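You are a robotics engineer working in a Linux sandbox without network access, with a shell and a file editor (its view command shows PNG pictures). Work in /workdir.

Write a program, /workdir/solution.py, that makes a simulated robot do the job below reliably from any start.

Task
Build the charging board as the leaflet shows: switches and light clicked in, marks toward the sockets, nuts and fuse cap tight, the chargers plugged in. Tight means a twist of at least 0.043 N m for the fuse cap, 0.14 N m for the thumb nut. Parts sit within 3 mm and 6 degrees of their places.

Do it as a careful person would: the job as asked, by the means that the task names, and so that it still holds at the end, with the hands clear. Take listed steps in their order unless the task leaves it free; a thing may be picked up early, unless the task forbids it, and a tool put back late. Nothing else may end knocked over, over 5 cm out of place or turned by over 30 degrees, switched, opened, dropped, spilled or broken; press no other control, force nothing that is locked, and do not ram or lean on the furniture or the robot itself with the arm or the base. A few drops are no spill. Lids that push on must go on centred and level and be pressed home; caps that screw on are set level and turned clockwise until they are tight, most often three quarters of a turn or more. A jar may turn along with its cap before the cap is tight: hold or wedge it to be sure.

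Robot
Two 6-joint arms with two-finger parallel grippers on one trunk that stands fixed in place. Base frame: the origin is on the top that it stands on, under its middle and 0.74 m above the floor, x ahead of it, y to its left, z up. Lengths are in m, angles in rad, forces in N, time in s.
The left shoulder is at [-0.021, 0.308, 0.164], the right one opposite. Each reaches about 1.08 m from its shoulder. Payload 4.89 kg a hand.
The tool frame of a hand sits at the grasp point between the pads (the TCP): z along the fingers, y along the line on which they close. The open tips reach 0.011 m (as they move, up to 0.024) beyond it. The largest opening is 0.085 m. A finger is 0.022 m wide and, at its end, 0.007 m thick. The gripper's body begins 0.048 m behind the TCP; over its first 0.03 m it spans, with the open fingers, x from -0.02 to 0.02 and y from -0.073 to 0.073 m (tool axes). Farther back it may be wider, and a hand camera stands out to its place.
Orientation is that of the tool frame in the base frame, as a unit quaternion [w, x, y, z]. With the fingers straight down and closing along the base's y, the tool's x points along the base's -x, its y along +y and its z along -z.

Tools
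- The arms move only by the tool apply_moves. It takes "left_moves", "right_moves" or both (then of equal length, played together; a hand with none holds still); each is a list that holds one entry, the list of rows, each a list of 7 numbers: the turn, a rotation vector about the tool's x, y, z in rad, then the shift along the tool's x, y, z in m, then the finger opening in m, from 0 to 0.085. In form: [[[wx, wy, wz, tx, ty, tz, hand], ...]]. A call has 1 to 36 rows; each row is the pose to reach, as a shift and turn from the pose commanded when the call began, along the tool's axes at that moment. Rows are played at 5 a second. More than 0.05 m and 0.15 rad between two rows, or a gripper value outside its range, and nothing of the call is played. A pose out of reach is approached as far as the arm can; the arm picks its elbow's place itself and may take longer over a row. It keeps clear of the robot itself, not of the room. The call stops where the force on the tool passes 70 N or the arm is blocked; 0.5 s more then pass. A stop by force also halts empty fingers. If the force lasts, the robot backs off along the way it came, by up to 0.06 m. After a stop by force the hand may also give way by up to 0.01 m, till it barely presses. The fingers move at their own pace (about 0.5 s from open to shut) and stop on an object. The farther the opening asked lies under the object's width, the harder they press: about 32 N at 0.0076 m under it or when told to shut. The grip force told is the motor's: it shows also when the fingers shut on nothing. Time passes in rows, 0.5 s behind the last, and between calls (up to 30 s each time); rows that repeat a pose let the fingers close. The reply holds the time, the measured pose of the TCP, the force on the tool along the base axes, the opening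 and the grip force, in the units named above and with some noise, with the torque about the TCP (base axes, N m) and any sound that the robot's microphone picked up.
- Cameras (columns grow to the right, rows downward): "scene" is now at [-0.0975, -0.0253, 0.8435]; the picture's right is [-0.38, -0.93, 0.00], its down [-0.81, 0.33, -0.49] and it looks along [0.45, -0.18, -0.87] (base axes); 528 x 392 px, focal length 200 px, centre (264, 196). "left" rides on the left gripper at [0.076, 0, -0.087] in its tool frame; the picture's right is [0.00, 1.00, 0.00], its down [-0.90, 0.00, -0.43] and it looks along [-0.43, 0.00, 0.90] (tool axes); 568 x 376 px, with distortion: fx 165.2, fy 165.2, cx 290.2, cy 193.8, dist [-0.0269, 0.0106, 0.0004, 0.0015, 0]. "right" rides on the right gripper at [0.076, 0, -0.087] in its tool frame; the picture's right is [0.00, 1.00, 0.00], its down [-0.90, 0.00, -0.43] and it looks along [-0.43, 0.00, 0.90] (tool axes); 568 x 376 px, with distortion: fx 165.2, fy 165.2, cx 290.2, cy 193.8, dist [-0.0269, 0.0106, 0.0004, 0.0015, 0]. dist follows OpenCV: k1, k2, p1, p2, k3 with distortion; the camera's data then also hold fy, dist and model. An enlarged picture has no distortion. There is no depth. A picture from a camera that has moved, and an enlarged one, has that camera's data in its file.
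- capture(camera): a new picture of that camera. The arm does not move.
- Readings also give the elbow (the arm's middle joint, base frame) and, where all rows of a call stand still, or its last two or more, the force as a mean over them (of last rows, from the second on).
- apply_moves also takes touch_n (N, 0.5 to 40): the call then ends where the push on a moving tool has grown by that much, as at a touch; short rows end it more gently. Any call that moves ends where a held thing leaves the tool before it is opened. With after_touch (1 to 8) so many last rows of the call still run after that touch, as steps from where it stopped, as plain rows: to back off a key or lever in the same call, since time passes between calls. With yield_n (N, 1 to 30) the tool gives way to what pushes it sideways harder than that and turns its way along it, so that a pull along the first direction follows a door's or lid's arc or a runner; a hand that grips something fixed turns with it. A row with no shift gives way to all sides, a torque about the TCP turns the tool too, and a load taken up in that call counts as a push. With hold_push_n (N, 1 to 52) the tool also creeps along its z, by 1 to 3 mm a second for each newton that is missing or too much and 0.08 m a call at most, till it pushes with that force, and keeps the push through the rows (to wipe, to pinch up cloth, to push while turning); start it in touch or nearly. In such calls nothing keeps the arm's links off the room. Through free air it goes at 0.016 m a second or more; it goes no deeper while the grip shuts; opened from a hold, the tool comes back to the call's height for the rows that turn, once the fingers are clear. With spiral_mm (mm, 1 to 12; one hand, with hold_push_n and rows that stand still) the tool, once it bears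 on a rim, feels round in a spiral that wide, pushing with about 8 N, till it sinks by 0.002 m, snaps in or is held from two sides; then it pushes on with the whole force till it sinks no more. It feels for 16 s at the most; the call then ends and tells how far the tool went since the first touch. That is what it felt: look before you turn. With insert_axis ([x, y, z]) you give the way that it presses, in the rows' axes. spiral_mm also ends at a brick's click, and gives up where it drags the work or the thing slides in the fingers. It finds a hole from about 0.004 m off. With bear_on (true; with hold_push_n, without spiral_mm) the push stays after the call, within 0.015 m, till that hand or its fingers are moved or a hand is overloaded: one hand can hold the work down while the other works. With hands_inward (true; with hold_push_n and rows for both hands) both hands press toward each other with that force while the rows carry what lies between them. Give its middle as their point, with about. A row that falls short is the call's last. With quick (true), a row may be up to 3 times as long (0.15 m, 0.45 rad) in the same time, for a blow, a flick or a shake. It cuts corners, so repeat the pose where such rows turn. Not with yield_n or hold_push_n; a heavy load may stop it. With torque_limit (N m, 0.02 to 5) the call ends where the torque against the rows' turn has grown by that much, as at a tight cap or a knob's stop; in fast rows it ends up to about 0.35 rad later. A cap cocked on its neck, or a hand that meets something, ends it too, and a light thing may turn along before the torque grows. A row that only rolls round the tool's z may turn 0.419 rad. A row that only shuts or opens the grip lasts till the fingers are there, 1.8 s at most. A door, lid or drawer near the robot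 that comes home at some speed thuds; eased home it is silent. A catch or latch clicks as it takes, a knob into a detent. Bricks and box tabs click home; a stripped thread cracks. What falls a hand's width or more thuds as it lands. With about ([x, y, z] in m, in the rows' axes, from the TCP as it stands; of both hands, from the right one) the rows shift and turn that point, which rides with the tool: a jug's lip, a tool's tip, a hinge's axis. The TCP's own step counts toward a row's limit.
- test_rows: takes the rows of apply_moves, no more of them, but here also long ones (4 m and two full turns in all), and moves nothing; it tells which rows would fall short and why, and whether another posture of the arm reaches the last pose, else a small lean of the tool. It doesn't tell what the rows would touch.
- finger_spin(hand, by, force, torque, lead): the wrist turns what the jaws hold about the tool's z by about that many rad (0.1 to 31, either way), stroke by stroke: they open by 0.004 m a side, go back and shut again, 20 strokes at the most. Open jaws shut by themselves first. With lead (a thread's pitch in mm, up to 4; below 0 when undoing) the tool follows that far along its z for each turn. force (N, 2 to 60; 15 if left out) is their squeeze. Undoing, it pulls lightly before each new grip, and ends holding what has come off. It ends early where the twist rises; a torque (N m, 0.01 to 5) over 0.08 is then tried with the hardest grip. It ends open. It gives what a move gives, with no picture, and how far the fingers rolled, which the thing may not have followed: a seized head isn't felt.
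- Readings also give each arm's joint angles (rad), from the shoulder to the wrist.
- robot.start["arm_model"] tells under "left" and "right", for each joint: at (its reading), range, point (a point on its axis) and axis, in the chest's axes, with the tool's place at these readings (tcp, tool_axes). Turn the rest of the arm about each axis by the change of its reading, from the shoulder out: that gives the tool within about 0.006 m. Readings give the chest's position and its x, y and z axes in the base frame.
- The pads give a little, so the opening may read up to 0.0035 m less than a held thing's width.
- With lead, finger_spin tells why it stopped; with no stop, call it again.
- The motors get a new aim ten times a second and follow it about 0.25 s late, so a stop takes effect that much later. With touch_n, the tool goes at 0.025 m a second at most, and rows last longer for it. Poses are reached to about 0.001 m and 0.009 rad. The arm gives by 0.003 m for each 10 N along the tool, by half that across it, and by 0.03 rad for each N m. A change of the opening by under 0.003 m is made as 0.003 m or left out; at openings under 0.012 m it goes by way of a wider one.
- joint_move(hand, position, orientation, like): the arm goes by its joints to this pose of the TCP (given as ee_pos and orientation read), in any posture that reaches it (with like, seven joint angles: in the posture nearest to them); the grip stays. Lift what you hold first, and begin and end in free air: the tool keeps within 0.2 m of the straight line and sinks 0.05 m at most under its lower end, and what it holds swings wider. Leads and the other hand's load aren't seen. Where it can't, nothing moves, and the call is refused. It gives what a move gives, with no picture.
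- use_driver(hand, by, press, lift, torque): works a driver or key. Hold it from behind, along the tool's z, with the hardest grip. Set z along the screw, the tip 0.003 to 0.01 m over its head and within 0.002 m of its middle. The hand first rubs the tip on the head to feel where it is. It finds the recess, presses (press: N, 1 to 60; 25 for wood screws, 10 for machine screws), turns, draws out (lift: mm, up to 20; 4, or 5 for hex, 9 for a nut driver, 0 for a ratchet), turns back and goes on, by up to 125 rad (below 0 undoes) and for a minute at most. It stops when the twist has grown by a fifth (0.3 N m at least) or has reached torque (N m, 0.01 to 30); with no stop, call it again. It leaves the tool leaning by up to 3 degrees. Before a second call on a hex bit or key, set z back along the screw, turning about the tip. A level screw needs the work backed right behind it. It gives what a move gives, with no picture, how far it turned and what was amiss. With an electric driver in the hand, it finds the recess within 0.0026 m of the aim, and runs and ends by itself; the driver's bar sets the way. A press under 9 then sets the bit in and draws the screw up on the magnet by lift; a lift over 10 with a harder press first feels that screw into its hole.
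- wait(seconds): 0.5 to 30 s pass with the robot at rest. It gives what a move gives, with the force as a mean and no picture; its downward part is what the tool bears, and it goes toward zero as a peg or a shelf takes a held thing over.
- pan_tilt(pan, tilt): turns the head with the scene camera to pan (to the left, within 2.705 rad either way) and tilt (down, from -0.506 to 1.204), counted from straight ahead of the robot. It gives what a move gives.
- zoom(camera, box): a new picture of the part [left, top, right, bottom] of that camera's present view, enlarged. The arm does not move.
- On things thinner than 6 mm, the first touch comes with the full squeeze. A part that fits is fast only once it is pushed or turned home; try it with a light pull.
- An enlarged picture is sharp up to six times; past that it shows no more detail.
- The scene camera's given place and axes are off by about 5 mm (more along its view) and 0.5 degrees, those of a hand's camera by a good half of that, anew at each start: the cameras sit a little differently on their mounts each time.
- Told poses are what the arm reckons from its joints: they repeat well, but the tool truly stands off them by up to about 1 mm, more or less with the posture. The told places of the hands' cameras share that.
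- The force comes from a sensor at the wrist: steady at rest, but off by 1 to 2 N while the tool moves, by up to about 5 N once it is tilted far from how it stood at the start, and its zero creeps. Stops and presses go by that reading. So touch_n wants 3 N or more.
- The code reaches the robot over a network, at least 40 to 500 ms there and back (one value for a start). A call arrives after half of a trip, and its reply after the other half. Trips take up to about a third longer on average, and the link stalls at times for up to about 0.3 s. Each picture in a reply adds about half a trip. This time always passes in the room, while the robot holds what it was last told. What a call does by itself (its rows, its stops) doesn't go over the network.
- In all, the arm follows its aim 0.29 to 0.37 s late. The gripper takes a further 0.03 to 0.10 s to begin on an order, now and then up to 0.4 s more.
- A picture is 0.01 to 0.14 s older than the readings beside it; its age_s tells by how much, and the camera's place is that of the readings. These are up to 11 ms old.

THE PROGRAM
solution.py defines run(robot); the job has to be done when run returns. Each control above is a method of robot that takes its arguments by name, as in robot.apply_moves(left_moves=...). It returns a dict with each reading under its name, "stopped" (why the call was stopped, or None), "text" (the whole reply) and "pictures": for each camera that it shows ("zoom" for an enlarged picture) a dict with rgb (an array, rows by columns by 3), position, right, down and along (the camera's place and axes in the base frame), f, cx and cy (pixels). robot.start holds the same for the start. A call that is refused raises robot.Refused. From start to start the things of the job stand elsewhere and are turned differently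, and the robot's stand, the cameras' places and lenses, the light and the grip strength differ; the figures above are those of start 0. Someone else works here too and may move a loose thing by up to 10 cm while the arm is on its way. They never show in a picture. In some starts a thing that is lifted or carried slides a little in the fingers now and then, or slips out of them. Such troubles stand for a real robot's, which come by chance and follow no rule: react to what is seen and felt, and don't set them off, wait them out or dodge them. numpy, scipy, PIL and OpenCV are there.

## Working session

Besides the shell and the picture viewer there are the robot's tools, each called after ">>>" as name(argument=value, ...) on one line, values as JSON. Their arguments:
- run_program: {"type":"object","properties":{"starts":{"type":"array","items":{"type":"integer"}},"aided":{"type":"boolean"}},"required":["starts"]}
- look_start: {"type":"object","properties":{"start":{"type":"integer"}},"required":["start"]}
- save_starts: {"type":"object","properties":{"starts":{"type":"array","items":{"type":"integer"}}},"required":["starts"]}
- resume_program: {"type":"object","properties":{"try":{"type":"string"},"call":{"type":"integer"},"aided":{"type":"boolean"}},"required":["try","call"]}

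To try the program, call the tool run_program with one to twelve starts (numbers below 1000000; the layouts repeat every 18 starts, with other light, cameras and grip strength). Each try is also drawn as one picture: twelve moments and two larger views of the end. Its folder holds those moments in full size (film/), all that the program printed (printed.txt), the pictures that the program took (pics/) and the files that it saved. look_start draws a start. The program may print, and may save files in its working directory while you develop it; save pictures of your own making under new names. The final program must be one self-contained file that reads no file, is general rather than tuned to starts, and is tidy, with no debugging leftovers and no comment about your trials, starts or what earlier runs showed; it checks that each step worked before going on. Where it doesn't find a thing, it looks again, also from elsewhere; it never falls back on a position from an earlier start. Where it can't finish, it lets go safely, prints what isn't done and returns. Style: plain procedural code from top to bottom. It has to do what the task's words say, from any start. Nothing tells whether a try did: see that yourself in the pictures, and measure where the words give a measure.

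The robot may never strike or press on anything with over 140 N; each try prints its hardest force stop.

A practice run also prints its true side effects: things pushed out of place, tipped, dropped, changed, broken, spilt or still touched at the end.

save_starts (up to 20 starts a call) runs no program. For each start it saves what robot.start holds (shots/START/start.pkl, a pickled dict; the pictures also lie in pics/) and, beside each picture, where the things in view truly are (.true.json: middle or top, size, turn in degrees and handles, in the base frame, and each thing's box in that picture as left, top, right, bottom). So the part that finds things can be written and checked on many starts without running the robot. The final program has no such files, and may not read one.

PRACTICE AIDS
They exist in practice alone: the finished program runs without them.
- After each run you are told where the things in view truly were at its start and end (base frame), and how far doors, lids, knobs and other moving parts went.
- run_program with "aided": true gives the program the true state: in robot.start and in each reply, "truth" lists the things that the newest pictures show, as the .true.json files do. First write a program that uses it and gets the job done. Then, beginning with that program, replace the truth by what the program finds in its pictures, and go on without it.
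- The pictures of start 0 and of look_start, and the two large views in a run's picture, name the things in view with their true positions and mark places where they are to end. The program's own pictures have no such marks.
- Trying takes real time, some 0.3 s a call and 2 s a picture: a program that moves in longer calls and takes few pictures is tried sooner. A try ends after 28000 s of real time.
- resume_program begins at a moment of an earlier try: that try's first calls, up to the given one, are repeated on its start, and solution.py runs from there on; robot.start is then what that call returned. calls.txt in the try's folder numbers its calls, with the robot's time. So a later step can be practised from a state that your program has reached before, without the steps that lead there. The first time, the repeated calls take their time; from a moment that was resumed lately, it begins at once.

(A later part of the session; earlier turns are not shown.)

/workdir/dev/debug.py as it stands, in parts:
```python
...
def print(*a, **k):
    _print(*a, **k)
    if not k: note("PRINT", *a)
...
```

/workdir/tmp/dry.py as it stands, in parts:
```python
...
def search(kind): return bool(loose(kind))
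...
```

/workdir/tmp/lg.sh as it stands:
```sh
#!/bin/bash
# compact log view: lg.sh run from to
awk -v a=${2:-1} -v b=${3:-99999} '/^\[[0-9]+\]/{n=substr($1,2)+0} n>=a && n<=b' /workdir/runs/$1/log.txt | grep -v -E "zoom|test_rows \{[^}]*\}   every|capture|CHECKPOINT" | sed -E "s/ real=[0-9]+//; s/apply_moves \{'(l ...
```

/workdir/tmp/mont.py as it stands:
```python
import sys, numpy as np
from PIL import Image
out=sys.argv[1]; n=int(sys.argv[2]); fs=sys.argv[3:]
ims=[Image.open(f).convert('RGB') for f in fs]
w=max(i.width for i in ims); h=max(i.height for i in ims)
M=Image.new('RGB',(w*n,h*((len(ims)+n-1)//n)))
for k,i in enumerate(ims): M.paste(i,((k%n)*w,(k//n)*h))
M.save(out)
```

```bash
cd /workdir && N=70 W=420 tmp/lg.sh 021_start48 73 135 | head -50
```

```text
 proud socket 0.2 sup 1.00 TRUE d=[ 0.2 0.2 -0. ] z=[0.018, 0.048] tilt=0
 STEP 2 (socket, (60, 33, 18))
 PRINT socket at (60, 33) mm
 plan socket [0.087 0.2534 0.015 ] 0.1s (right, FINAL, tilt 0, up then 1, w 44 o 60 cost 18.0)
[75] t=150.7 l11} p=[ 0.5624 -0.0873 0.3511] F=[-0.1, 0.4, -0.5] o=0.0605 g=0.1 
[77] t=159.3 r36} p=[ 0.2943 -0.1557 0.2023] F=[0.4, 0.1, -0.3] o=0.085 g=0.1 
[78] t=161.3 r5} p=[ 0.1312 -0.1042 0.1808] F=[0.4, 0.3, 0.2] o=0.085 g=0.1 
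[81] t=166.0 r14} p=[ 0.3067 -0.1956 0.1628] F=[0.0, 1.2, 0.2] o=0.085 g=0.1 
[84] t=170.7 r14} p=[ 0.2883 -0.1847 0.1641] F=[0.1, -1.2, 1.2] o=0.085 g=0.0 
[87] t=174.7 r10} p=[ 0.1646 -0.1628 0.1645] F=[0.8, -1.3, 0.7] o=0.085 g=0.0 
 mount right [-1. 0.66 -5.01] rot [ 0.18 -0.1 0.27] scene [-1.84 -1.18 5.68] rot [ 0.04 -0.09 -0.12] base [ 218.91 -186.52 -0. ] rot [ 0. 0. -42.94]
[90] t=180.1 r11} p=[ 0.478 -0.368 0.3507] F=[0.2, 0.1, 0.1] o=0.0601 g=0.1 
[92] t=182.1 r2} p=[ 0.4786 -0.3686 0.3496] F=[0.3, 0.0, 0.2] o=0.0601 g=0.0 
[94] t=184.2 r2} p=[ 0.4791 -0.3676 0.3504] F=[0.2, -0.1, -0.2] o=0.0601 g=0.1 
[96] t=186.2 r2} p=[ 0.4786 -0.3685 0.3496] F=[0.1, 0.0, -0.2] o=0.0601 g=0.0 
 plan socket [0.087 0.2534 0.015 ] 0.1s (right, FINAL, tilt 0, up then 1, w 44 o 60 cost 13.1)
[98] t=190.5 l13} p=[ 0.0796 -0.0029 0.4986] F=[-0.2, -0.2, -0.1] o=0.0605 g=0.0 
[100] t=199.2 r36} p=[0.246 0.1787 0.1474] F=[0.8, -0.1, 0.0] o=0.0601 g=0.0 
[101] t=202.0 r9} p=[0.0871 0.2539 0.1025] F=[0.5, 0.5, -0.2] o=0.0601 g=0.0 
 inspect socket True at [0.0888 0.2523 0.015 ] up [0. 0. 1.] moved [ 2.09 -0.32 0. ] rot [ 0. 0. -0.11] sup 0.98
 plan socket [0.0888 0.2523 0.015 ] 0.1s (right, FINAL, tilt 0, up then 1, w 44 o 60 cost 8.3)
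[104] t=207.4 r5, touch_n: 5.0} p=[0.0888 0.2537 0.043 ] F=[0.2, 0.0, -0.3] o=0.0601 g=0.0 
[105] t=209.4 r1} p=[0.0888 0.2537 0.0432] F=[0.1, 0.2, 0.0] o=0.0441 g=39.3 
 took socket in hand [-0.27 -0.43 0.61] rot [-0.02 0.03 -0.09] sup 0.95 TRUE d=[-0.7 0.9 0.3] z=[0.0, 0.03] tilt=0
[108] t=212.5 l5} p=[0.0247 0.1382 0.5003] F=[-0.2, -0.4, 0.0] o=0.0605 g=0.1 
[110] t=214.7 r20} p=[0.0888 0.2524 0.1229] F=[0.3, 0.0, -0.2] o=0.0047 g=3.6 STOP stopped in row 7 (right hand): the held thing left the tool;  stopped in row 7 (right hand): the held thing left the tool; 
 PRINT trouble: the right arm did not arrive: stopped in row 7 (right hand): the held thing left the tool; 
[111] t=216.3 r1} p=[0.0887 0.2523 0.1229] F=[0.7, 0.0, -0.1] o=0.0562 g=0.0 
[112] t=217.9 r3} p=[0.0885 0.2523 0.1681] F=[0.3, 0.2, -0.1] o=0.0562 g=0.1 
[114] t=219.8 l2} p=[0.0252 0.1387 0.5004] F=[0.1, -0.4, 0.0] o=0.0605 g=0.2 
[116] t=221.5 r2} p=[0.0889 0.2532 0.1597] F=[0.8, 0.1, -0.1] o=0.0846 g=0.1 
 found [(socket, [0.097, 0.108, 0.015]), (small switch, [-0.098, 0.1, 0.011])]
 plan socket [0.0975 0.1079 0.015 ] 0.1s (right, FINAL, tilt 0, up then 1, w 44 o 60 cost 8.2)
[119] t=226.2 r5} p=[0.0983 0.1091 0.093 ] F=[0.7, 0.0, -0.1] o=0.0601 g=0.0 
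 inspect socket True at [0.0973 0.108 0.015 ] up [0. 0. 1.] moved [-0.22 0.07 0. ] rot [ 0. 0. -0.13] sup 0.91
 plan socket [0.0973 0.108 0.015 ] 0.1s (right, FINAL, tilt 0, up then 1, w 44 o 60 cost 7.7)
[122] t=231.2 r5, touch_n: 5.0} p=[0.0969 0.1094 0.0427] F=[0.2, 0.2, -0.1] o=0.0601 g=0.1 
[123] t=233.3 r1} p=[0.0969 0.1094 0.0428] F=[-0.2, -0.1, -0.4] o=0.0441 g=40.4 
 took socket in hand [ 0.24 -0.47 0.22] rot [-0.04 -0.03 0.07] sup 0.98 TRUE d=[-0.6 1.6 0. ] z=[0.0, 0.03] tilt=0
[126] t=238.5 r16} p=[ 0.2848 -0.2017 0.1205] F=[0.3, 0.5, -0.7] o=0.0441 g=39.7 
 sight socket in hand [-0.04 0. 0. ] rot [-0.01 0.02 0.02] sup 0.97 carrier moved [ 0.18 -0.46 0. ] rot [0. 0. 0.03] sup 0.99
[128] t=242.2 r4, touch_n: 5.0} p=[ 0.2854 -0.2026 0.0821] F=[0.2, 0.0, -0.3] o=0.0441 g=39.9 
 sight socket in hand [ 0.06 -0. -0.02] rot [-0.03 0.03 0.07] sup 0.99 carrier moved [ 0.19 -0.02 0. ] rot [0. 0. 0.05] sup 1.00
[130] t=245.2 r4, touch_n: 4.0} p=[ 0.2849 -0.2023 0.0605] F=[0.2, -0.2, 0.8] o=0.0441 g=39.9 TOUCH row 4
 off [-1.03 1.11 -0.26] rot [-0.23 0.04 -0.01]
[131] t=248.2 r10, hold_push_n: np.float64(8.0), insert_axis: [0.0011348409171195858, -0.0025919206131743626, 0.999995997033802]} p=[ 0.2851 -0.2021 0.0603] F=[-2.3, -1.9, 9.0] o=0.0441 g=39.7 
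 off [-1. 1.58 -0.46] rot [ 0.03 0.01 -0.11]
[132] t=250.5 r1} p=[ 0.2851 -0.2022 0.0604] F=[0.2, -0.3, 0.1] o=0.0495 g=0.0 
[133] t=252.1 r3} p=[ 0.285 -0.202 0.1032] F=[0.4, 0.5, -0.2] o=0.0495 g=0.0 
[134] t=253.7 r3} p=[ 0.2847 -0.2021 0.1131] F=[0.4, 0.2, 0.1] o=0.0605 g=0.1 
```

```bash
cd /workdir && python tmp/mont.py tmp/m.png 2 runs/021_start48/0457_wide.jpg runs/021_start48/0519_wide.jpg runs/021_start48/0492_wide.jpg runs/021_start48/0450_took.jpg; cat runs/021_start48/printed.txt | tail -30; ls runs/021_start48 | grep -v -E "jpg|pkl"
```

```text
  trouble: the socket is not where it was seen
main switch at (-112, -37) mm
small switch at (-60, -37) mm
small switch at (0, -37) mm
small switch at (60, -37) mm
small switch at (120, -37) mm
  trouble: the left arm finds no way
  trouble: the left arm finds no way
  trouble: the left arm finds no way
  trouble: the left arm finds no way
pilot light at (-157, -45) mm
cover at (0, 0) mm
  trouble: the right arm did not arrive: stopped in row 11 (right hand): the held thing left the tool; the commanded pose is now the measured one
  trouble: the left arm finds no way
  trouble: no hand gets a view of the place
FAILED ('cover', (0, 0, 36))
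thumb nut at (-159, 4) mm
thumb nut at (159, -4) mm
fuse at (-115, 33) mm
  trouble: the base is not where it was seen
  trouble: the fuse is not where it was seen
  trouble: the base is not where it was seen
  trouble: the fuse is not where it was seen
  trouble: the fuse is not where it was seen
FAILED ('fuse', (-115, 33, 40))
fuse cap at (-115, 33) mm
white charger at (-60, 33) mm
black charger at (0, 33) mm
black charger at (60, 33) mm
white charger at (120, 33) mm
calls.txt
film
film.png
log.txt
pics
printed.txt
solution.py
```

View /workdir/tmp/m.png

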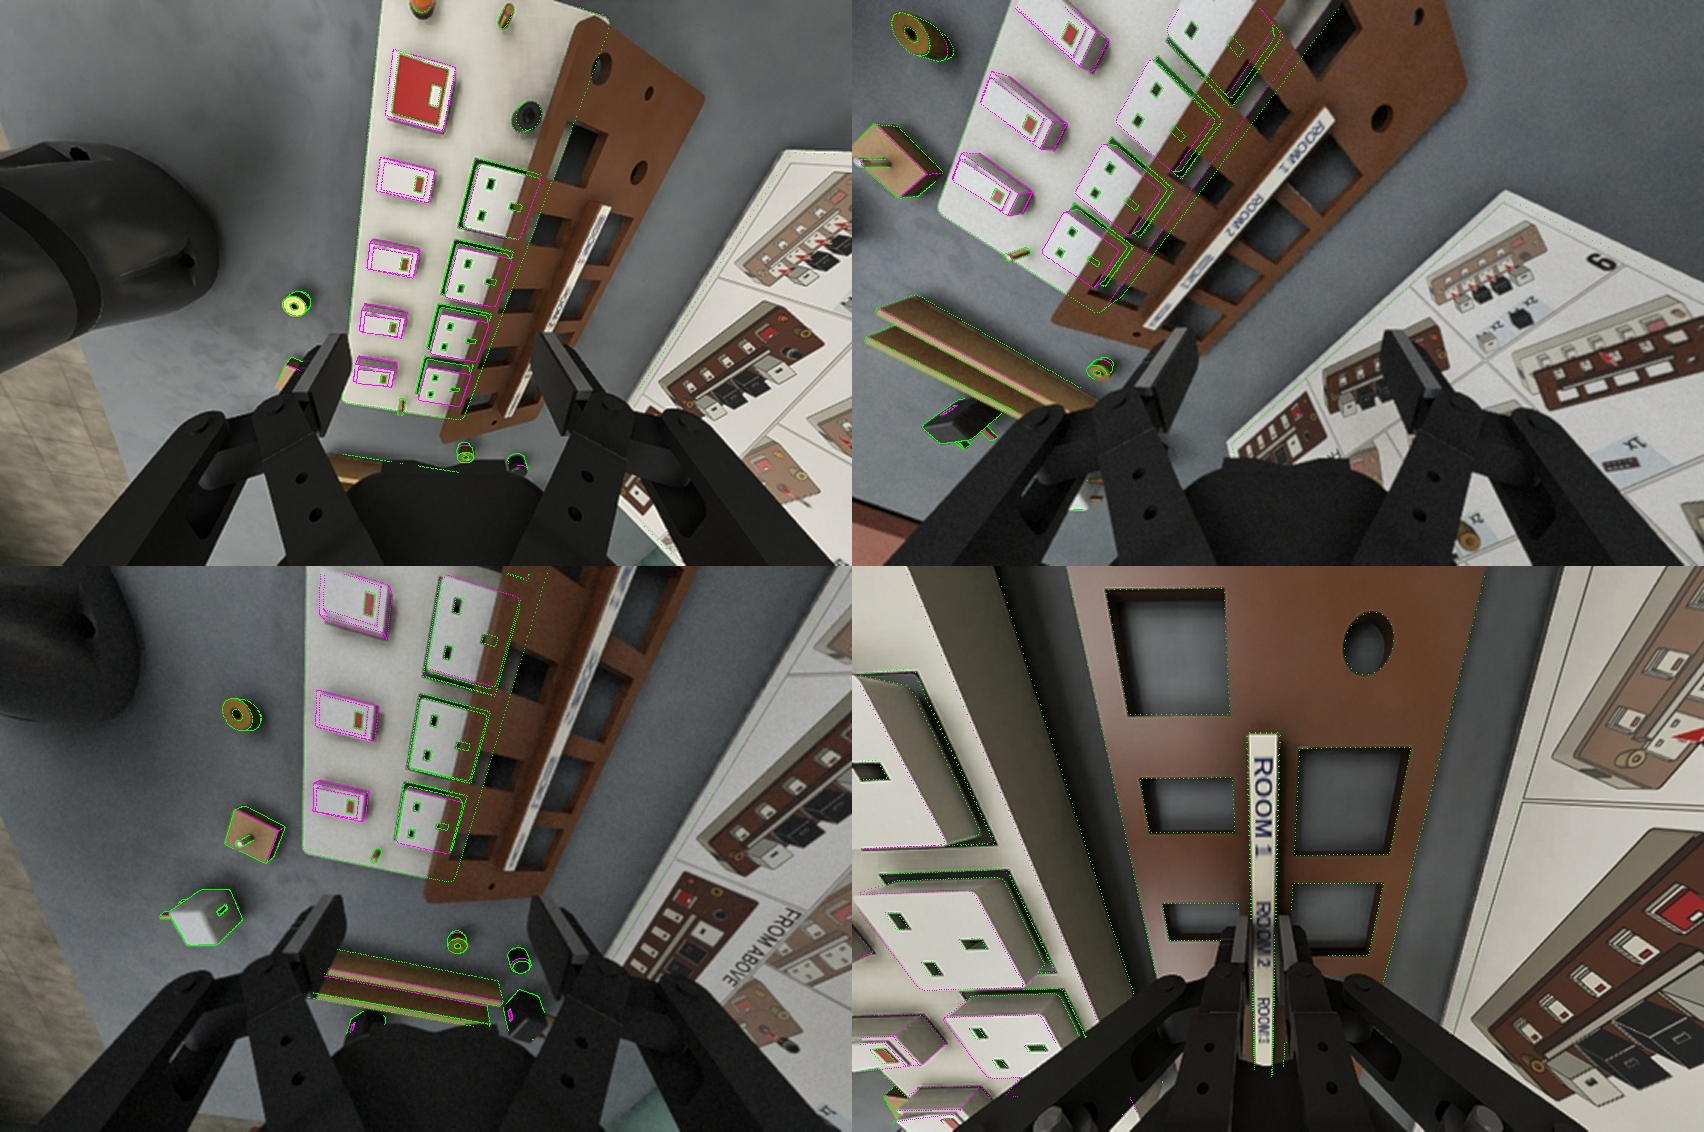

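```bash
cd /workdir && for r in runs/*; do if [ -f $r/log.txt ]; then n=$(grep -c "    took" $r/log.txt); s=$(grep -c -E "^\[.*left the tool" $r/log.txt); echo "$r took=$n slips=$s $(grep -E '^\[.*left the tool' $r/log.txt | sed -E 's/^\[([0-9]+)\] t=([0-9.]+).*moves.: ([0-9]+).*stopped in row ([0-9]+).*/c\1,t\2,row\4of\3/' | tr '\n' ' ')"; fi; done | awk '$2!="took=0" || $3!="slips=0"'
```

```text
runs/013_start8 took=0 slips=1 c77,t144.4,row3of3 
runs/014_start8 took=0 slips=1 c49,t99.3,row15of21 
runs/018_start0 took=56 slips=2 c81,t181.4,row5of11 c736,t1404.1,row5of12 
runs/018_start4 took=43 slips=2 c524,t872.9,row5of12 c789,t1667.2,row10of10 
runs/018_start9 took=62 slips=0 
runs/019_start36 took=30 slips=0 
runs/019_start40 took=35 slips=1 c505,t1291.0,row16of27 
runs/019_start43 took=29 slips=0 
runs/021_start38 took=35 slips=0 
runs/021_start47 took=35 slips=0 
runs/021_start48 took=37 slips=2 c110,t214.7,row7of20 c452,t900.4,row11of11 
runs/021_start50 took=29 slips=0 
```

```bash
cd /workdir && for r in runs/01[6-9]* runs/02*; do echo "$r: $(grep -E '    sight' $r/log.txt | python3 -c "
import sys,re,numpy as np
o=[]
for l in sys.stdin:
    m=re.search(r'sight (.*?) in hand \[(.*?)\] rot \[(.*?)\] sup (\S+)',l)
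    t=np.array(m[2].split(),float); r=np.array(m[3].split(),float)
    if np.abs(t).max()>1.2 or np.abs(r).max()>1.5 or float(m[4])<0.45: o.append(f'{m[1]}:{t.round(1).tolist()}{r.round(0).tolist()}s{m[4]}')
print('; '.join(o))")"; done | cut -c1-900
```

```text
runs/016_start5: 
runs/017_start19: 
runs/017_start20: 
runs/017_start21: 
runs/017_start22: 
runs/017_start24: 
runs/017_start28: 
runs/017_start30: 
runs/017_start31: 
runs/017_start32: 
runs/017_start33: 
runs/017_start34: 
runs/017_start35: 
runs/018_start0: small switch:[-1.7, 0.1, 2.2][0.0, 0.0, -0.0]s0.97; small switch:[-2.8, 0.1, 4.2][0.0, 0.0, -0.0]s0.91; thumb nut:[-1.4, 0.0, 3.2][0.0, 2.0, 0.0]s0.84
runs/018_start4: socket:[-0.2, -0.0, 4.5][-0.0, -0.0, 0.0]s0.97; fuse:[19.2, 0.1, -9.2][0.0, -20.0, 0.0]s0.70; fuse:[5.2, 0.1, -2.5][0.0, -17.0, 0.0]s0.83; white charger:[2.5, 0.1, 16.5][0.0, -15.0, -0.0]s0.67; white charger:[0.0, -0.0, 0.0][0.0, 0.0, 0.0]s0.06; white charger:[-0.9, -0.1, 15.6][0.0, 4.0, -0.0]s0.96
runs/018_start9: small switch:[-4.3, 0.1, 5.5][-0.0, 4.0, 0.0]s0.93; small switch:[-1.5, 0.1, 2.8][-0.0, -2.0, 0.0]s0.89; fuse:[5.3, -0.0, -4.3][-0.0, -5.0, -0.0]s0.78; black charger:[-2.4, -0.1, 4.2][0.0, 1.0, -0.0]s0.87; black charger:[-1.3, -0.1, 3.9][-0.0, 11.0, -0.0]s0.70
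runs/019_start36: small switch:[1.3, 0.0, 4.6][0.0, 1.0, -0.0]s0.98; small switch:[-0.3, -0.0, 4.5][-0.0, -0.0, -0.0]s0.98; small switch:[-0.6, -0.0, 3.9][-0.0, 0.0, -0.0]s0.96
runs/019_start40: socket:[-0.1, 0.0, 3.6][-0.0, 0.0, 0.0]s0.99; black charger:[3.0, -0.0, 7.6][-0.0, -4.0, 0.0]s0.95
runs/019_start43: fuse:[-0.0, -0.3, 0.0][0.0, 0.0, 0.0]s0.29; white charger:[-3.4, -0.1, 2.3][0.0, 2.0, -0.0]s0.52
runs/019_start45: 
runs/020_start0: 
runs/020_start1: 
runs/020_start2: 
runs/020_start3: 
runs/021_start38: socket:[-0.1, 0.0, 3.5][0.0, 0.0, 0.0]s0.99; thumb nut:[0.4, 0.0, 2.8][0.0, -0.0, 0.0]s0.97; white charger:[0.8, -0.0, 10.7][0.0, -2.0, -0.0]s0.92; black charger:[1.5, 0.2, 0.0][-0.0, 0.0, 0.0]s0.95; black charger:[0.8, 0.2, 11.6][-0.0, 3.0, 0.0]s0.95
runs/021_start47: socket:[0.2, 0.0, 0.0][-0.0, -0.0, -0.0]s0.26; main switch:[-0.3, -0.0, 5.1][0.0, -0.0, -0.0]s0.96; small switch:[-4.7, -0.1, 5.8][0.0, 15.0, 0.0]s0.80; white charger:[0.3, 0.0, 2.7][0.0, -1.0, -0.0]s0.92
runs/021_start48: small switch:[-0.2, 0.0, 5.2][-0.0, -1.0, -0.0]s0.96; small switch:[0.4, -0.0, 1.9][0.0, 0.0, 0.0]s0.96
runs/021_start50: 
```

```bash
cd /workdir && for x in "013_start8 77" "014_start8 49" "018_start0 81" "018_start0 736" "018_start4 524" "018_start4 789" "019_start40 505"; do set -- $x; echo "== $1 $2"; N=14 W=210 tmp/lg.sh $1 $(($2-6)) $(($2+8)); done
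```

```text
== 013_start8 77
[71] t=134.1 r5, touch_n: 3} p=[ 0.2067 -0.2208 0.0838] F=[-0.3, -0.5, -0.2] o=0.0329 g=0.0 TOUCH row 3
 touch [ 0.16 -0.82 -20.36] rot [ 0.11 -0.05 0.35]
[72] t=135.8 r5, hold_push_n: 5} p=[ 0.2068 -0.2207 0.079 ] F=[-0.6, -0.4, 2.1] o=0.0329 g=0.0 
 push 5 [ 0.15 -0.96 -15.56] rot [0. 0. 0.35]
[73] t=137.5 r5, hold_push_n: 10} p=[ 0.2067 -0.2207 0.0761] F=[-2.3, -1.2, 8.4] o=0.0333 g=1.0 
 push 10 [ 0.08 -0.89 -12.66] rot [0. 0. 0.35]
[74] t=139.2 r5, hold_push_n: 15} p=[ 0.2069 -0.2206 0.0746] F=[-3.3, -1.9, 14.1] o=0.034 g=3.1 
 push 15 [ 0.15 -1.1 -11.16] rot [-0.11 0.05 0.35]
[75] t=141.5 r5, hold_push_n: 20} p=[ 0.2067 -0.2205 0.071 ] F=[-1.9, -1.6, 20.0] o=0.0307 g=6.3 heard: snap
 push 20 [-0.06 -1.02 -7.56] rot [-0.32 0.14 -0.11]
[76] t=143.2 r5, hold_push_n: 30} p=[ 0.2069 -0.2204 0.0708] F=[-7.2, -3.7, 28.5] o=0.0311 g=7.3 
 push 30 [ 0. -1.24 -7.36] rot [-0.51 -0.03 -0.11]
[77] t=144.4 r3} p=[ 0.2059 -0.2216 0.1088] F=[-0.5, -0.7, -0.2] o=0.0333 g=0.0 STOP stopped in row 3 (right hand): the held thing left the tool;  stopped in row 3 (right hand): the held thing left the tool; 
== 014_start8 49
[43] t=89.8 r9} p=[0.1172 0.033 0.1025] F=[0.4, -0.4, -0.3] o=0.0599 g=0.0 
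 inspect socket True at [0.1149 0.0335 0.015 ] up [0. 0. 1.] moved [ 0.44 1.06 -0. ] rot [0. 0. 0.08] sup 1.00
 plan socket [0.1149 0.0335 0.015 ] 0.1s (right, FINAL, tilt 0, up then 1, w 44 o 60 cost 7.1)
[46] t=94.2 r6, touch_n: 5.0} p=[0.1147 0.0342 0.0428] F=[0.0, -0.1, 0.5] o=0.0599 g=0.0 
[47] t=95.3 r1} p=[0.1147 0.0343 0.0429] F=[-0.5, -0.4, 3.3] o=0.044 g=30.3 
[49] t=99.3 r21} p=[ 0.2993 -0.1359 0.1206] F=[0.0, 0.3, -0.4] o=0.0355 g=0.2 STOP stopped in row 15 (right hand): the held thing left the tool;  stopped in row 15 (right hand): the held thing left the tool; 
== 018_start0 81
 inspect socket True at [ 0.1997 -0.199 0.015 ] up [0. 0. 1.] moved [0.59 0.55 0. ] rot [ 0. 0. -0.06] sup 0.91
 plan socket [ 0.1997 -0.199 0.015 ] 0.1s (left, FINAL, tilt 0, up then 1, w 44 o 60 cost 8.6)
[77] t=176.3 l6, touch_n: 5.0} p=[ 0.1995 -0.1994 0.0426] F=[-0.2, 0.3, 0.5] o=0.0603 g=0.0 
[78] t=178.5 l1} p=[ 0.1995 -0.1995 0.0429] F=[-0.2, 0.1, 0.5] o=0.044 g=31.5 
 took socket in hand [0.72 0.02 0.37] rot [ 0.01 0.05 -0.1 ] sup 0.93 TRUE d=[-0. 0.1 -0.5] z=[0.0, 0.03] tilt=0
[81] t=181.4 l11} p=[ 0.1995 -0.1993 0.1134] F=[-0.2, 0.2, 0.2] o=0.0 g=25.2 STOP stopped in row 5 (left hand): the held thing left the tool;  stopped in row 5 (left hand): the held thing left the tool; 
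 PRINT socket: the left arm did not arrive: stopped in row 5 (left hand): the held thing left the tool; 
[82] t=183.0 l1} p=[ 0.1995 -0.1993 0.1134] F=[0.0, 0.0, -0.1] o=0.0564 g=0.1 
[83] t=184.7 l3} p=[ 0.199 -0.1991 0.1581] F=[-0.4, -0.2, -0.2] o=0.0568 g=0.0 
 plan socket [ 0.158 -0.3519 0.015 ] 1.2s None
 plan socket [ 0.0514 -0.1381 0.015 ] 0.1s (left, FINAL, tilt 0, up then 1, w 44 o 60 cost 12.2)
[85] t=188.9 l7} p=[ 0.0518 -0.1385 0.1031] F=[-0.2, 0.2, -0.1] o=0.0608 g=0.1 
 inspect socket True at [ 0.0522 -0.1373 0.015 ] up [0. 0. 1.] moved [-0.83 -0.72 0. ] rot [0. 0. 0.02] sup 1.00
 plan socket [ 0.0522 -0.1373 0.015 ] 0.1s (left, FINAL, tilt 0, up then 1, w 44 o 60 cost 11.6)
== 018_start0 736
 inspect cover True at [ 0.4819 -0.2042 0.0111] up [-0. 0. 1.] moved [-0.49 0.1 -0.01] rot [ 0. -0. -0.12] sup 0.81
 plan cover [ 0.4819 -0.2042 0.0111] 0.0s (right, FINAL, tilt 1, up then 1, w 12 o 28 cost 7.7)
[732] t=1399.6 r5, touch_n: 5.0} p=[ 0.4795 -0.208 0.0398] F=[0.4, 0.6, 2.0] o=0.0276 g=0.0 
[733] t=1401.1 r1} p=[ 0.4794 -0.2081 0.0399] F=[-0.3, 0.7, 2.1] o=0.012 g=31.6 
 took cover in hand [-0.19 0.51 0.62] rot [ 0.01 -0.04 -0.11] sup 0.87 TRUE d=[0.6 0.5 0.1] z=[0.0, 0.021] tilt=0
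[736] t=1404.1 r12} p=[ 0.4792 -0.2073 0.1102] F=[-0.1, 0.9, 0.6] o=0.0 g=25.5 STOP stopped in row 5 (right hand): the held thing left the tool;  stopped in row 5 (right hand): the held thing left the tool; 
 PRINT cover: the right arm did not arrive: stopped in row 5 (right hand): the held thing left the tool; 
[737] t=1405.5 r1} p=[ 0.4792 -0.2074 0.1101] F=[-0.1, 0.8, 0.8] o=0.0239 g=0.0 
[738] t=1407.2 r3} p=[ 0.4785 -0.2075 0.155 ] F=[-0.1, 0.5, 0.8] o=0.0239 g=0.0 
[740] t=1409.3 r3} p=[ 0.4824 -0.2036 0.1599] F=[0.3, -0.6, 1.1] o=0.0853 g=0.0 
 found [(cover, [0.483, -0.204, 0.011])]
 plan cover [ 0.4828 -0.2037 0.0105] 0.0s (right, FINAL, tilt 0, up then 1, w 12 o 28 cost 7.9)
[743] t=1412.8 r3} p=[ 0.4796 -0.2077 0.0888] F=[0.7, 0.8, 1.8] o=0.0452 g=0.0 
 inspect cover True at [ 0.4829 -0.2034 0.0105] up [0. 0. 1.] moved [-0.15 0.28 0. ] rot [ 0. 0. -0.02] sup 0.91
== 018_start4 524
 inspect cover True at [ 0.5054 -0.2077 0.0105] up [0. 0. 1.] moved [ 0.06 -0.75 -0.39] rot [-0.08 -0.01 0.06] sup 0.89
 plan cover [ 0.5054 -0.2077 0.0105] 0.0s (left, FINAL, tilt 0, up then 1, w 12 o 28 cost 10.2)
[520] t=869.5 l6, touch_n: 5.0} p=[ 0.5029 -0.2099 0.0388] F=[0.9, -0.6, 0.4] o=0.0276 g=0.0 
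[521] t=870.8 l1} p=[ 0.503 -0.2099 0.039 ] F=[0.2, -0.2, 3.7] o=0.012 g=30.8 
 took cover in hand [-0.38 0.27 0.2 ] rot [-0.05 0.03 -0.09] sup 0.90 TRUE d=[0.1 0.4 1. ] z=[0.0, 0.021] tilt=0
[524] t=872.9 l12} p=[ 0.5031 -0.2099 0.1093] F=[0.3, 0.1, 0.0] o=0.0 g=24.9 STOP stopped in row 5 (left hand): the held thing left the tool;  stopped in row 5 (left hand): the held thing left the tool; 
 PRINT cover: the left arm did not arrive: stopped in row 5 (left hand): the held thing left the tool; 
[525] t=874.2 l1} p=[ 0.5032 -0.2099 0.1097] F=[0.7, -0.1, -0.2] o=0.024 g=0.0 
[526] t=875.6 l3} p=[ 0.5028 -0.21 0.1542] F=[0.7, -0.3, 0.3] o=0.024 g=0.0 
[528] t=877.3 l3} p=[ 0.5073 -0.2069 0.1599] F=[1.0, -0.3, 0.0] o=0.0848 g=0.1 
 found [(cover, [0.506, -0.207, 0.011])]
 plan cover [ 0.5062 -0.2069 0.0105] 0.0s (left, FINAL, tilt 0, up then 1, w 12 o 28 cost 10.4)
[531] t=880.0 l3} p=[ 0.5034 -0.2095 0.0889] F=[0.9, -0.5, 0.3] o=0.0448 g=0.0 
 inspect cover True at [ 0.5064 -0.2074 0.0105] up [0. 0. 1.] moved [ 0.55 -0.29 0. ] rot [ 0. 0. -0.04] sup 0.91
== 018_start4 789
[784] t=1656.4 r16} p=[ 0.333 -0.2843 0.1344] F=[0.5, 0.2, -0.5] o=0.044 g=30.7 
 sight white charger in hand [ 2.53 0.06 16.49] rot [ 0. -15.02 -0.02] sup 0.67 carrier moved [-0. 0.42 0. ] rot [ 0. 0. -0.09] sup 0.99
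[786] t=1659.3 r5, touch_n: 5.0} p=[ 0.3384 -0.2898 0.1234] F=[-0.6, 1.4, 0.3] o=0.044 g=30.9 
 sight white charger in hand [0.12 0.04 0. ] rot [0. 0.01 0. ] sup 0.75 carrier moved [-0.08 -0.24 0. ] rot [0. 0. 0.04] sup 0.98
[788] t=1661.1 r4, touch_n: 4.0} p=[ 0.3388 -0.2899 0.1228] F=[0.0, 1.5, 1.1] o=0.044 g=31.4 TOUCH row 2
 off [ 0.28 0.19 25.13] rot [-0.11 -0.05 -0.07]
[789] t=1667.2 r10, hold_push_n: 8, spiral_mm: 3} p=[ 0.3378 -0.2918 0.134 ] F=[0.1, 0.2, 4.3] o=0.0 g=25.3 STOP stopped in row 10 (right hand): the held thing left the tool;  the right tool went since the firs
 off [ 1.35 -1.78 36.26] rot [-0.05 -0.62 -0.44]
[790] t=1668.3 r1} p=[ 0.3376 -0.2917 0.1413] F=[-0.4, 1.0, -0.2] o=0.0 g=25.0 
[791] t=1670.2 r3, touch_n: 5.0} p=[ 0.3387 -0.2899 0.1219] F=[0.4, 1.2, 0.0] o=0.0 g=25.2 
 sight white charger in hand [ 0. -0. 0.] rot [0. 0. 0.] sup 0.06 carrier moved [0. 0. 0.] rot [0. 0. 0.] sup 0.70
 PRINT white charger: the white charger has slipped out
[793] t=1672.0 r1} p=[ 0.3386 -0.2899 0.1219] F=[0.3, 1.1, 0.1] o=0.0564 g=0.1 
[794] t=1673.5 r3} p=[ 0.3383 -0.2898 0.1676] F=[-0.3, 1.1, 0.2] o=0.0564 g=0.1 
== 019_start40 505
[499] t=1280.9 r7} p=[ 0.5757 -0.6105 0.0944] F=[-0.4, -0.2, 0.1] o=0.06 g=0.1 
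 inspect black charger True at [ 0.5763 -0.6108 0.0359] up [0. 0. 1.] moved [-1.07 -0.13 -0. ] rot [0. 0. 0.43] sup 0.87
 plan black charger [ 0.5763 -0.6108 0.0359] 0.1s (right, FINAL, tilt 0, up then 1, w 44 o 60 cost 8.5)
[501] t=1284.8 r4, touch_n: 5.0} p=[ 0.5762 -0.611 0.0638] F=[0.1, -0.4, -0.1] o=0.06 g=0.0 
[502] t=1286.6 r1} p=[ 0.5761 -0.611 0.064 ] F=[-0.3, -0.3, 0.1] o=0.0441 g=30.8 
 took black charger in hand [ 0.52 0.22 -0.1 ] rot [ 0.05 -0.1 -0.11] sup 0.93 TRUE d=[-232. 330.9 18. ] z=[0.025, 0.082] tilt=0
[505] t=1291.0 r27} p=[ 0.5083 -0.4495 0.1337] F=[0.1, -0.2, -0.1] o=0.0 g=24.9 STOP stopped in row 16 (right hand): the held thing left the tool;  stopped in row 16 (right hand): the held thing left the tool; 
 PRINT trouble: the right arm did not arrive: stopped in row 16 (right hand): the held thing left the tool; 
[506] t=1292.4 r1} p=[ 0.5084 -0.4494 0.1335] F=[0.1, -0.5, 0.2] o=0.0563 g=0.0 
[507] t=1293.8 r3} p=[ 0.5083 -0.4495 0.1787] F=[0.0, -0.4, -0.5] o=0.0563 g=0.1 
[509] t=1295.5 r3} p=[ 0.5081 -0.45 0.1604] F=[-0.2, -0.2, 0.1] o=0.0853 g=0.0 
 found [(black charger, [0.515, -0.501, 0.021])]
 plan black charger [ 0.5153 -0.5006 0.0206] 1.4s (right, [0.54, -0.32, 0.021], tilt 0, up then 0, w 44 o 60 cost 1.8)
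[512] t=1301.6 r11} p=[ 0.5054 -0.4992 0.094 ] F=[0.5, 0.0, -0.2] o=0.0603 g=0.0 
```

```bash
cd /workdir && N=60 W=200 tmp/lg.sh 021_start47 513 560; echo; N=90 W=200 tmp/lg.sh 021_start48 315 409 | grep -E "plan|PRINT|took|inspect|nudge|test_rows"; cat dev/off.py
```

```text
 proud small switch -0.5 sup 1.00 TRUE d=[ 1.3 -0.1 -0. ] z=[0.018, 0.052] tilt=0
 STEP 8 (small switch, (120, -37, 18))
 PRINT small switch at (120, -37) mm
 plan small switch [-0.0329 0.1191 0.007 ] 1.3s (left, [0.14, -0.08, 0.011], tilt 21, up then 0, w 38 o 54 cost 4.5)
[515] t=1133.6 r13} p=[ 0.0252 -0.1392 0.4999] F=[-0.2, -0.1, -0.5] o=0.0601 g=0.0 
[516] t=1133.6 test_rows {left_moves: 22} left hand would fall short: row 13, 14, 15, 16, 17, 18, 19, 20, 21, 22 (row 13: the arm would meet the robots body; short by 0.008 m and 0.0 rad; another post
[518] t=1139.8 l18} p=[-0.0283 0.1177 0.0963] F=[1.5, -1.6, -1.0] o=0.0539 g=0.1 
 inspect small switch True at [-0.0377 0.1195 0.011 ] up [1. 0. 0.] moved [0.6 0.28 4.22] rot [-0.04 15.27 0.01] sup 0.90
 plan small switch [-0.0377 0.1195 0.011 ] 0.6s (left, [0.34, -0.56, 0.0], tilt 45, up then 1, w 38 o 54 cost 5.1)
[521] t=1146.1 l15} p=[-0.0488 0.1196 0.0977] F=[-1.5, 2.6, -1.4] o=0.0539 g=0.1 
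 inspect small switch True at [-0.038 0.1194 0.011 ] up [1. 0. 0.] moved [-0. -0.31 0.34] rot [-0.4 -0. -0. ] sup 0.95
 plan small switch [-0.038 0.1194 0.011 ] 0.6s (left, [0.34, -0.56, 0.0], tilt 45, up then 1, w 38 o 54 cost 3.2)
[524] t=1152.9 l6, touch_n: 5.0} p=[-0.0469 0.1198 0.0271] F=[-2.1, 2.8, -1.2] o=0.0539 g=0.1 
[525] t=1155.0 l1} p=[-0.0469 0.1198 0.0272] F=[-2.0, 2.7, -0.9] o=0.0381 g=32.1 
 took small switch in hand [ 1.02 -0.25 -0.85] rot [ 0.01 -0.04 -0.02] sup 0.81 TRUE d=[ 1.5 -0.7 0.3] z=[0.0, 0.022] tilt=90
 PRINT trouble: the left arm finds no way
[528] t=1162.0 l8} p=[-0.0475 0.119 0.1067] F=[-1.9, 2.8, -2.6] o=0.0381 g=31.5 
[529] t=1166.8 l7, touch_n: 3.0} p=[-0.0481 0.1195 0.0273] F=[-2.3, 2.5, -1.2] o=0.0381 g=31.4 TOUCH row 7
 off [678.43 362.2 11.09] rot [-70.77 -68.65 -70.69]
[530] t=1168.3 l1} p=[-0.0481 0.1195 0.0273] F=[-2.1, 2.4, -1.7] o=0.0499 g=0.1 
[531] t=1170.0 l3} p=[-0.0481 0.1198 0.0721] F=[-2.2, 2.9, -1.1] o=0.0499 g=0.0 
 plan small switch [-0.0392 0.119 0.011 ] 0.6s (left, [0.34, -0.56, 0.0], tilt 45, up then 1, w 38 o 54 cost 3.2)
[533] t=1173.2 l5} p=[-0.0496 0.1192 0.0971] F=[-2.0, 3.0, -1.5] o=0.0539 g=0.0 
 inspect small switch True at [-0.0391 0.1193 0.011 ] up [1. 0. 0.] moved [-0.09 0.27 -0.12] rot [-0.18 0.22 0.16] sup 0.92
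 plan small switch [-0.0391 0.1193 0.011 ] 0.6s (left, [0.34, -0.56, 0.0], tilt 45, up then 1, w 38 o 54 cost 3.2)
[536] t=1179.9 l6, touch_n: 5.0} p=[-0.0481 0.1185 0.0273] F=[-2.0, 2.4, -1.2] o=0.0539 g=0.1 
[537] t=1182.0 l1} p=[-0.0481 0.1186 0.0274] F=[-2.1, 2.2, -1.2] o=0.0381 g=32.1 
 took small switch in hand [ 1.02 -0.06 -0.65] rot [ 0.04 -0.03 -0.11] sup 0.78 TRUE d=[ 1.5 -0.6 0.1] z=[0.0, 0.022] tilt=90
 PRINT trouble: the left arm finds no way
[540] t=1189.4 l8} p=[-0.0489 0.1199 0.1072] F=[-1.8, 2.7, -2.4] o=0.0381 g=32.3 
[541] t=1194.3 l7, touch_n: 3.0} p=[-0.0485 0.1193 0.0274] F=[-2.0, 2.7, -0.5] o=0.0381 g=31.7 TOUCH row 7
 off [487.87 594.48 10.93] rot [-54.13 -77.59 -53.89]
[542] t=1196.0 l1} p=[-0.0485 0.1193 0.0273] F=[-2.1, 2.8, -1.1] o=0.0499 g=0.1 
[543] t=1197.6 l3} p=[-0.0485 0.1201 0.0721] F=[-1.9, 3.1, -1.7] o=0.0499 g=0.0 
[544] t=1199.1 pan_tilt {pan: -0.38035272075066323, tilt: 1.2} 
[546] t=1204.7 l19} p=[0.19 0.168 0.5006] F=[0.2, -0.4, -0.9] o=0.0499 g=0.1 
[548] t=1208.4 r10} p=[ 0.376 -0.1409 0.4997] F=[0.0, 0.2, 0.3] o=0.0601 g=0.0 
 survey missing {socket: 1}
 plan small switch [-0.0395 0.1189 0.0109] 0.6s (left, [0.38, -0.56, 0.0], tilt 38, up then 1, w 38 o 54 cost 6.2)
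[557] t=1227.5 l16} p=[-0.048 0.1174 0.098 ] F=[-1.5, 2.1, -1.1] o=0.0539 g=0.0 
 inspect small switch True at [-0.0398 0.1192 0.0109] up [ 1. -0. 0.] moved [0. 0.13 0.24] rot [-0.56 0. -0. ] sup 0.94
 plan small switch [-0.0398 0.1192 0.0109] 0.6s (left, [-0.06, -0.16, 0.0], tilt 45, up then 1, w 38 o 54 cost 3.6)
[560] t=1234.3 l7, touch_n: 5.0} p=[-0.0494 0.119 0.0277] F=[-2.4, 3.2, -1.2] o=0.0539 g=0.0 

 PRINT small switch at (120, -37) mm
 plan small switch [-0.0978 0.0999 0.011 ] 0.7s (left, [0.38, -0.36, 0.0], tilt 45, up then 1, w 38 o 54 cost 8.5)
 inspect small switch True at [-0.0988 0.1017 0.011 ] up [1. 0. 0.] moved [0. 1.64 1.09] rot [-0.2 -0. -0. ] sup 0.86
 plan small switch [-0.0988 0.1017 0.011 ] 0.7s (left, [0.38, -0.36, 0.0], tilt 45, up then 1, w 38 o 54 cost 3.1)
 took small switch in hand [-0.37 0.2 -0.21] rot [ 0.03 0.02 -0.12] sup 0.78 TRUE d=[ 1. -1.1 -0.1] z=[0.0, 0.022] tilt=90
 PRINT trouble: the left arm finds no way
 plan small switch [-0.0999 0.1022 0.0114] 0.7s (left, [-0.14, -0.16, 0.0], tilt 45, up then 1, w 38 o 54 cost 3.3)
 inspect small switch True at [-0.0999 0.1027 0.011 ] up [1. 0. 0.] moved [-0.27 0.59 0.08] rot [ 0.22 -0.27 -0.11] sup 0.85
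 plan small switch [-0.0999 0.1027 0.011 ] 0.7s (left, [-0.1, -0.12, 0.0], tilt 45, up then 1, w 38 o 54 cost 3.4)
 took small switch in hand [-0.62 0.19 0.37] rot [-0. 0.01 0.01] sup 0.83 TRUE d=[ 1.2 -0.5 0. ] z=[0.0, 0.022] tilt=90
 PRINT trouble: the left arm finds no way
 plan small switch [-0.0994 0.1026 0.0113] 0.6s (left, [-0.1, -0.16, 0.0], tilt 45, up then 1, w 38 o 54 cost 6.0)
 inspect small switch True at [-0.0997 0.1032 0.0113] up [ 1. -0. 0.] moved [0. 0.52 0.34] rot [-0.12 0. -0. ] sup 0.85
 plan small switch [-0.0997 0.1032 0.0113] 0.7s (left, [-0.1, -0.16, 0.0], tilt 45, up then 1, w 38 o 54 cost 3.2)
 took small switch in hand [-0.14 0.2 0.21] rot [ 0.01 0.01 -0.07] sup 0.81 TRUE d=[ 0.8 -0.5 -0.1] z=[0.0, 0.022] tilt=90
 PRINT trouble: the left arm finds no way
 plan small switch [-0.0988 0.1034 0.0114] 0.6s (left, [-0.1, -0.16, 0.0], tilt 45, up then 1, w 38 o 54 cost 3.1)
 inspect small switch True at [-0.0992 0.1039 0.011 ] up [1. 0. 0.] moved [-0.35 0.47 0.42] rot [ 0.26 -0.04 0.15] sup 0.85
 plan small switch [-0.0992 0.1039 0.011 ] 0.6s (left, [-0.1, -0.16, 0.0], tilt 45, up then 1, w 38 o 54 cost 3.2)
 took small switch in hand [-0.34 0.12 -0.47] rot [-0.01 0.01 0.02] sup 0.78 TRUE d=[ 1.3 -1. -0.2] z=[0.0, 0.022] tilt=90
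 PRINT trouble: the left arm finds no way
 plan small switch [-0.1005 0.1037 0.0139] 0.7s (left, [-0.14, -0.2, 0.0], tilt 45, up then 1, w 38 o 54 cost 3.1)
 inspect small switch True at [-0.1006 0.1041 0.011 ] up [1. 0. 0.] moved [-2.83 0.37 0.1 ] rot [-0.01 -0.18 0.21] sup 0.85
 plan small switch [-0.1006 0.1041 0.011 ] 0.6s (left, [0.14, 0.08, 0.0], tilt 45, up then 1, w 38 o 54 cost 3.4)
 took small switch in hand [0.3 0.06 0.37] rot [-0. -0.01 -0.01] sup 0.77 TRUE d=[ 0.5 -0.9 -0.4] z=[0.0, 0.022] tilt=90
 plan small switch [0.14 0.08 0.017] 0.1s (left, FINAL, tilt 0, up then 1, w 38 o 54 cost 14.8)
 inspect small switch True at [0.1411 0.0797 0.017 ] up [0. 0. 1.] moved [-1.13 -0.13 0. ] rot [0. 0. 0.29] sup 0.99
 plan small switch [0.1411 0.0797 0.017 ] 0.1s (left, FINAL, tilt 0, up then 1, w 38 o 54 cost 13.9)
 took small switch in hand [-0.6 0.05 0.13] rot [ 0.01 -0.07 0.02] sup 0.94 TRUE d=[ 0. 0.2 -0. ] z=[0.0, 0.034] tilt=0
# offline helpers: exec the sources
import glob,pickle,sys,time,json,types,os
for _f in sorted(glob.glob('/workdir/src/*.py')): exec(compile(open(_f).read(),_f,'exec'))
np.set_printoptions(precision=4, suppress=True, linewidth=170)
def start(i):
    r=types.SimpleNamespace(start=pickle.load(open(f'/workdir/shots/{i}/start.pkl','rb'))); begin(r); return r
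def sv(f,im): cv2.imwrite(f,np.clip(im,0,255).astype(np.uint8)[...,::-1])
def tiles(ims,n):
    H=max(i.shape[0] for i in ims); W=max(i.shape[1] for i in ims)
    ims=[np.pad(np.clip(i,0,255).astype(np.uint8),((0,H-i.shape[0]),(0,W-i.shape[1]),(0,0))) for i in ims]
    ims=ims+[0*ims[0]]*(-len(ims)%n)
    return np.vstack([np.hstack(ims[i:i+n]) for i in range(0,len(ims),n)])
def restore(f):
    d=pickle.load(open(f,'rb')); state.clear(); state.update(d['state'])
    for k,v in d.items():
        if isinstance(v,dict) and 'rgb' in v:
            v['rgb']=cv2.imdecode(v['rgb'],-1); v['robot']=cv2.imdecode(v['robot'],-1).astype(np.float32)/5000
            v['root']=cv2.GaussianBlur(np.sqrt(v['rgb'].astype(np.float32)),(0,0),0.9); v.pop('tones',None); v.pop('grain',None)
    return d
def draw(p,things=None,scale=1,label=True):
    im=cv2.resize(np.clip(p['rgb'],0,255).astype(np.uint8),None,fx=scale,fy=scale,interpolation=cv2.INTER_CUBIC)
    for t in (state['things'] if things is None else things):
        P,Tn,st=visible_edges(p,t,state["things"],most=1500)
        if not len(P): continue
        for (u,v),s in zip(project(p,carry(t['T'],P)),st):
            cv2.circle(im,(int(round((u+.5)*scale-.5)),int(round((v+.5)*scale-.5))),0,(0,255,0) if np.linalg.norm(s)>1.5 else (255,0,255),-1)
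        if label:
            u,v=project(p,middle_of(t))*scale
            cv2.putText(im,t['kind'][:7],(int(u)-15,int(v)+int(32*scale)),0,0.4,(255,255,0))
    return im
NAMES={'charging board base':'base','socket module':'socket','board cover':'cover','phone charger':'charger'}
def true_things(i):
    seen={}
    for f in glob.glob(f'/workdir/shots/{i%18}/pics/*.true.json'):
        for t in json.load(open(f))['things']: seen[(t['name'],tuple(t['centre']))]=t
    return list(seen.values())
def draw_support(p,thing,scale=1):
    im=cv2.resize(np.clip(p['rgb'],0,255).astype(np.uint8),None,fx=scale,fy=scale,interpolation=cv2.INTER_CUBIC)
    edges=visible_edges(p,thing,all_but(thing)); clear=np.linalg.norm(edges[2],axis=1)>2.5
    if not len(clear): return im
    sc=p["f"]/np.linalg.norm(thing["T"][:3,3]-view(p)[:3,3]); allowed=max(1.0,max(0.5*MM,0.007*MODELS[thing["kind"]]["radius"])*sc)
    _,o,s=find_edges(p,thing['T'],edges,np.ceil(2*allowed))
    for (u,v),c,a,b in zip(project(p,carry(thing['T'],edges[0])),clear,o,s):
        col=(120,120,255) if not c else (0,255,0) if abs(a)<allowed and b>0.2 else (255,255,0) if b>0.2 else (255,0,0)
        cv2.circle(im,(int(round((u+.5)*scale-.5)),int(round((v+.5)*scale-.5))),1,col,-1)
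    return im
def crop(im,p,thing,scale=1,m=25):
    px=project(p,outline(thing))*scale; a=np.maximum(px.min(0)-m,0).astype(int); b=(px.max(0)+m).astype(int); return im[a[1]:b[1],a[0]:b[0]]
```

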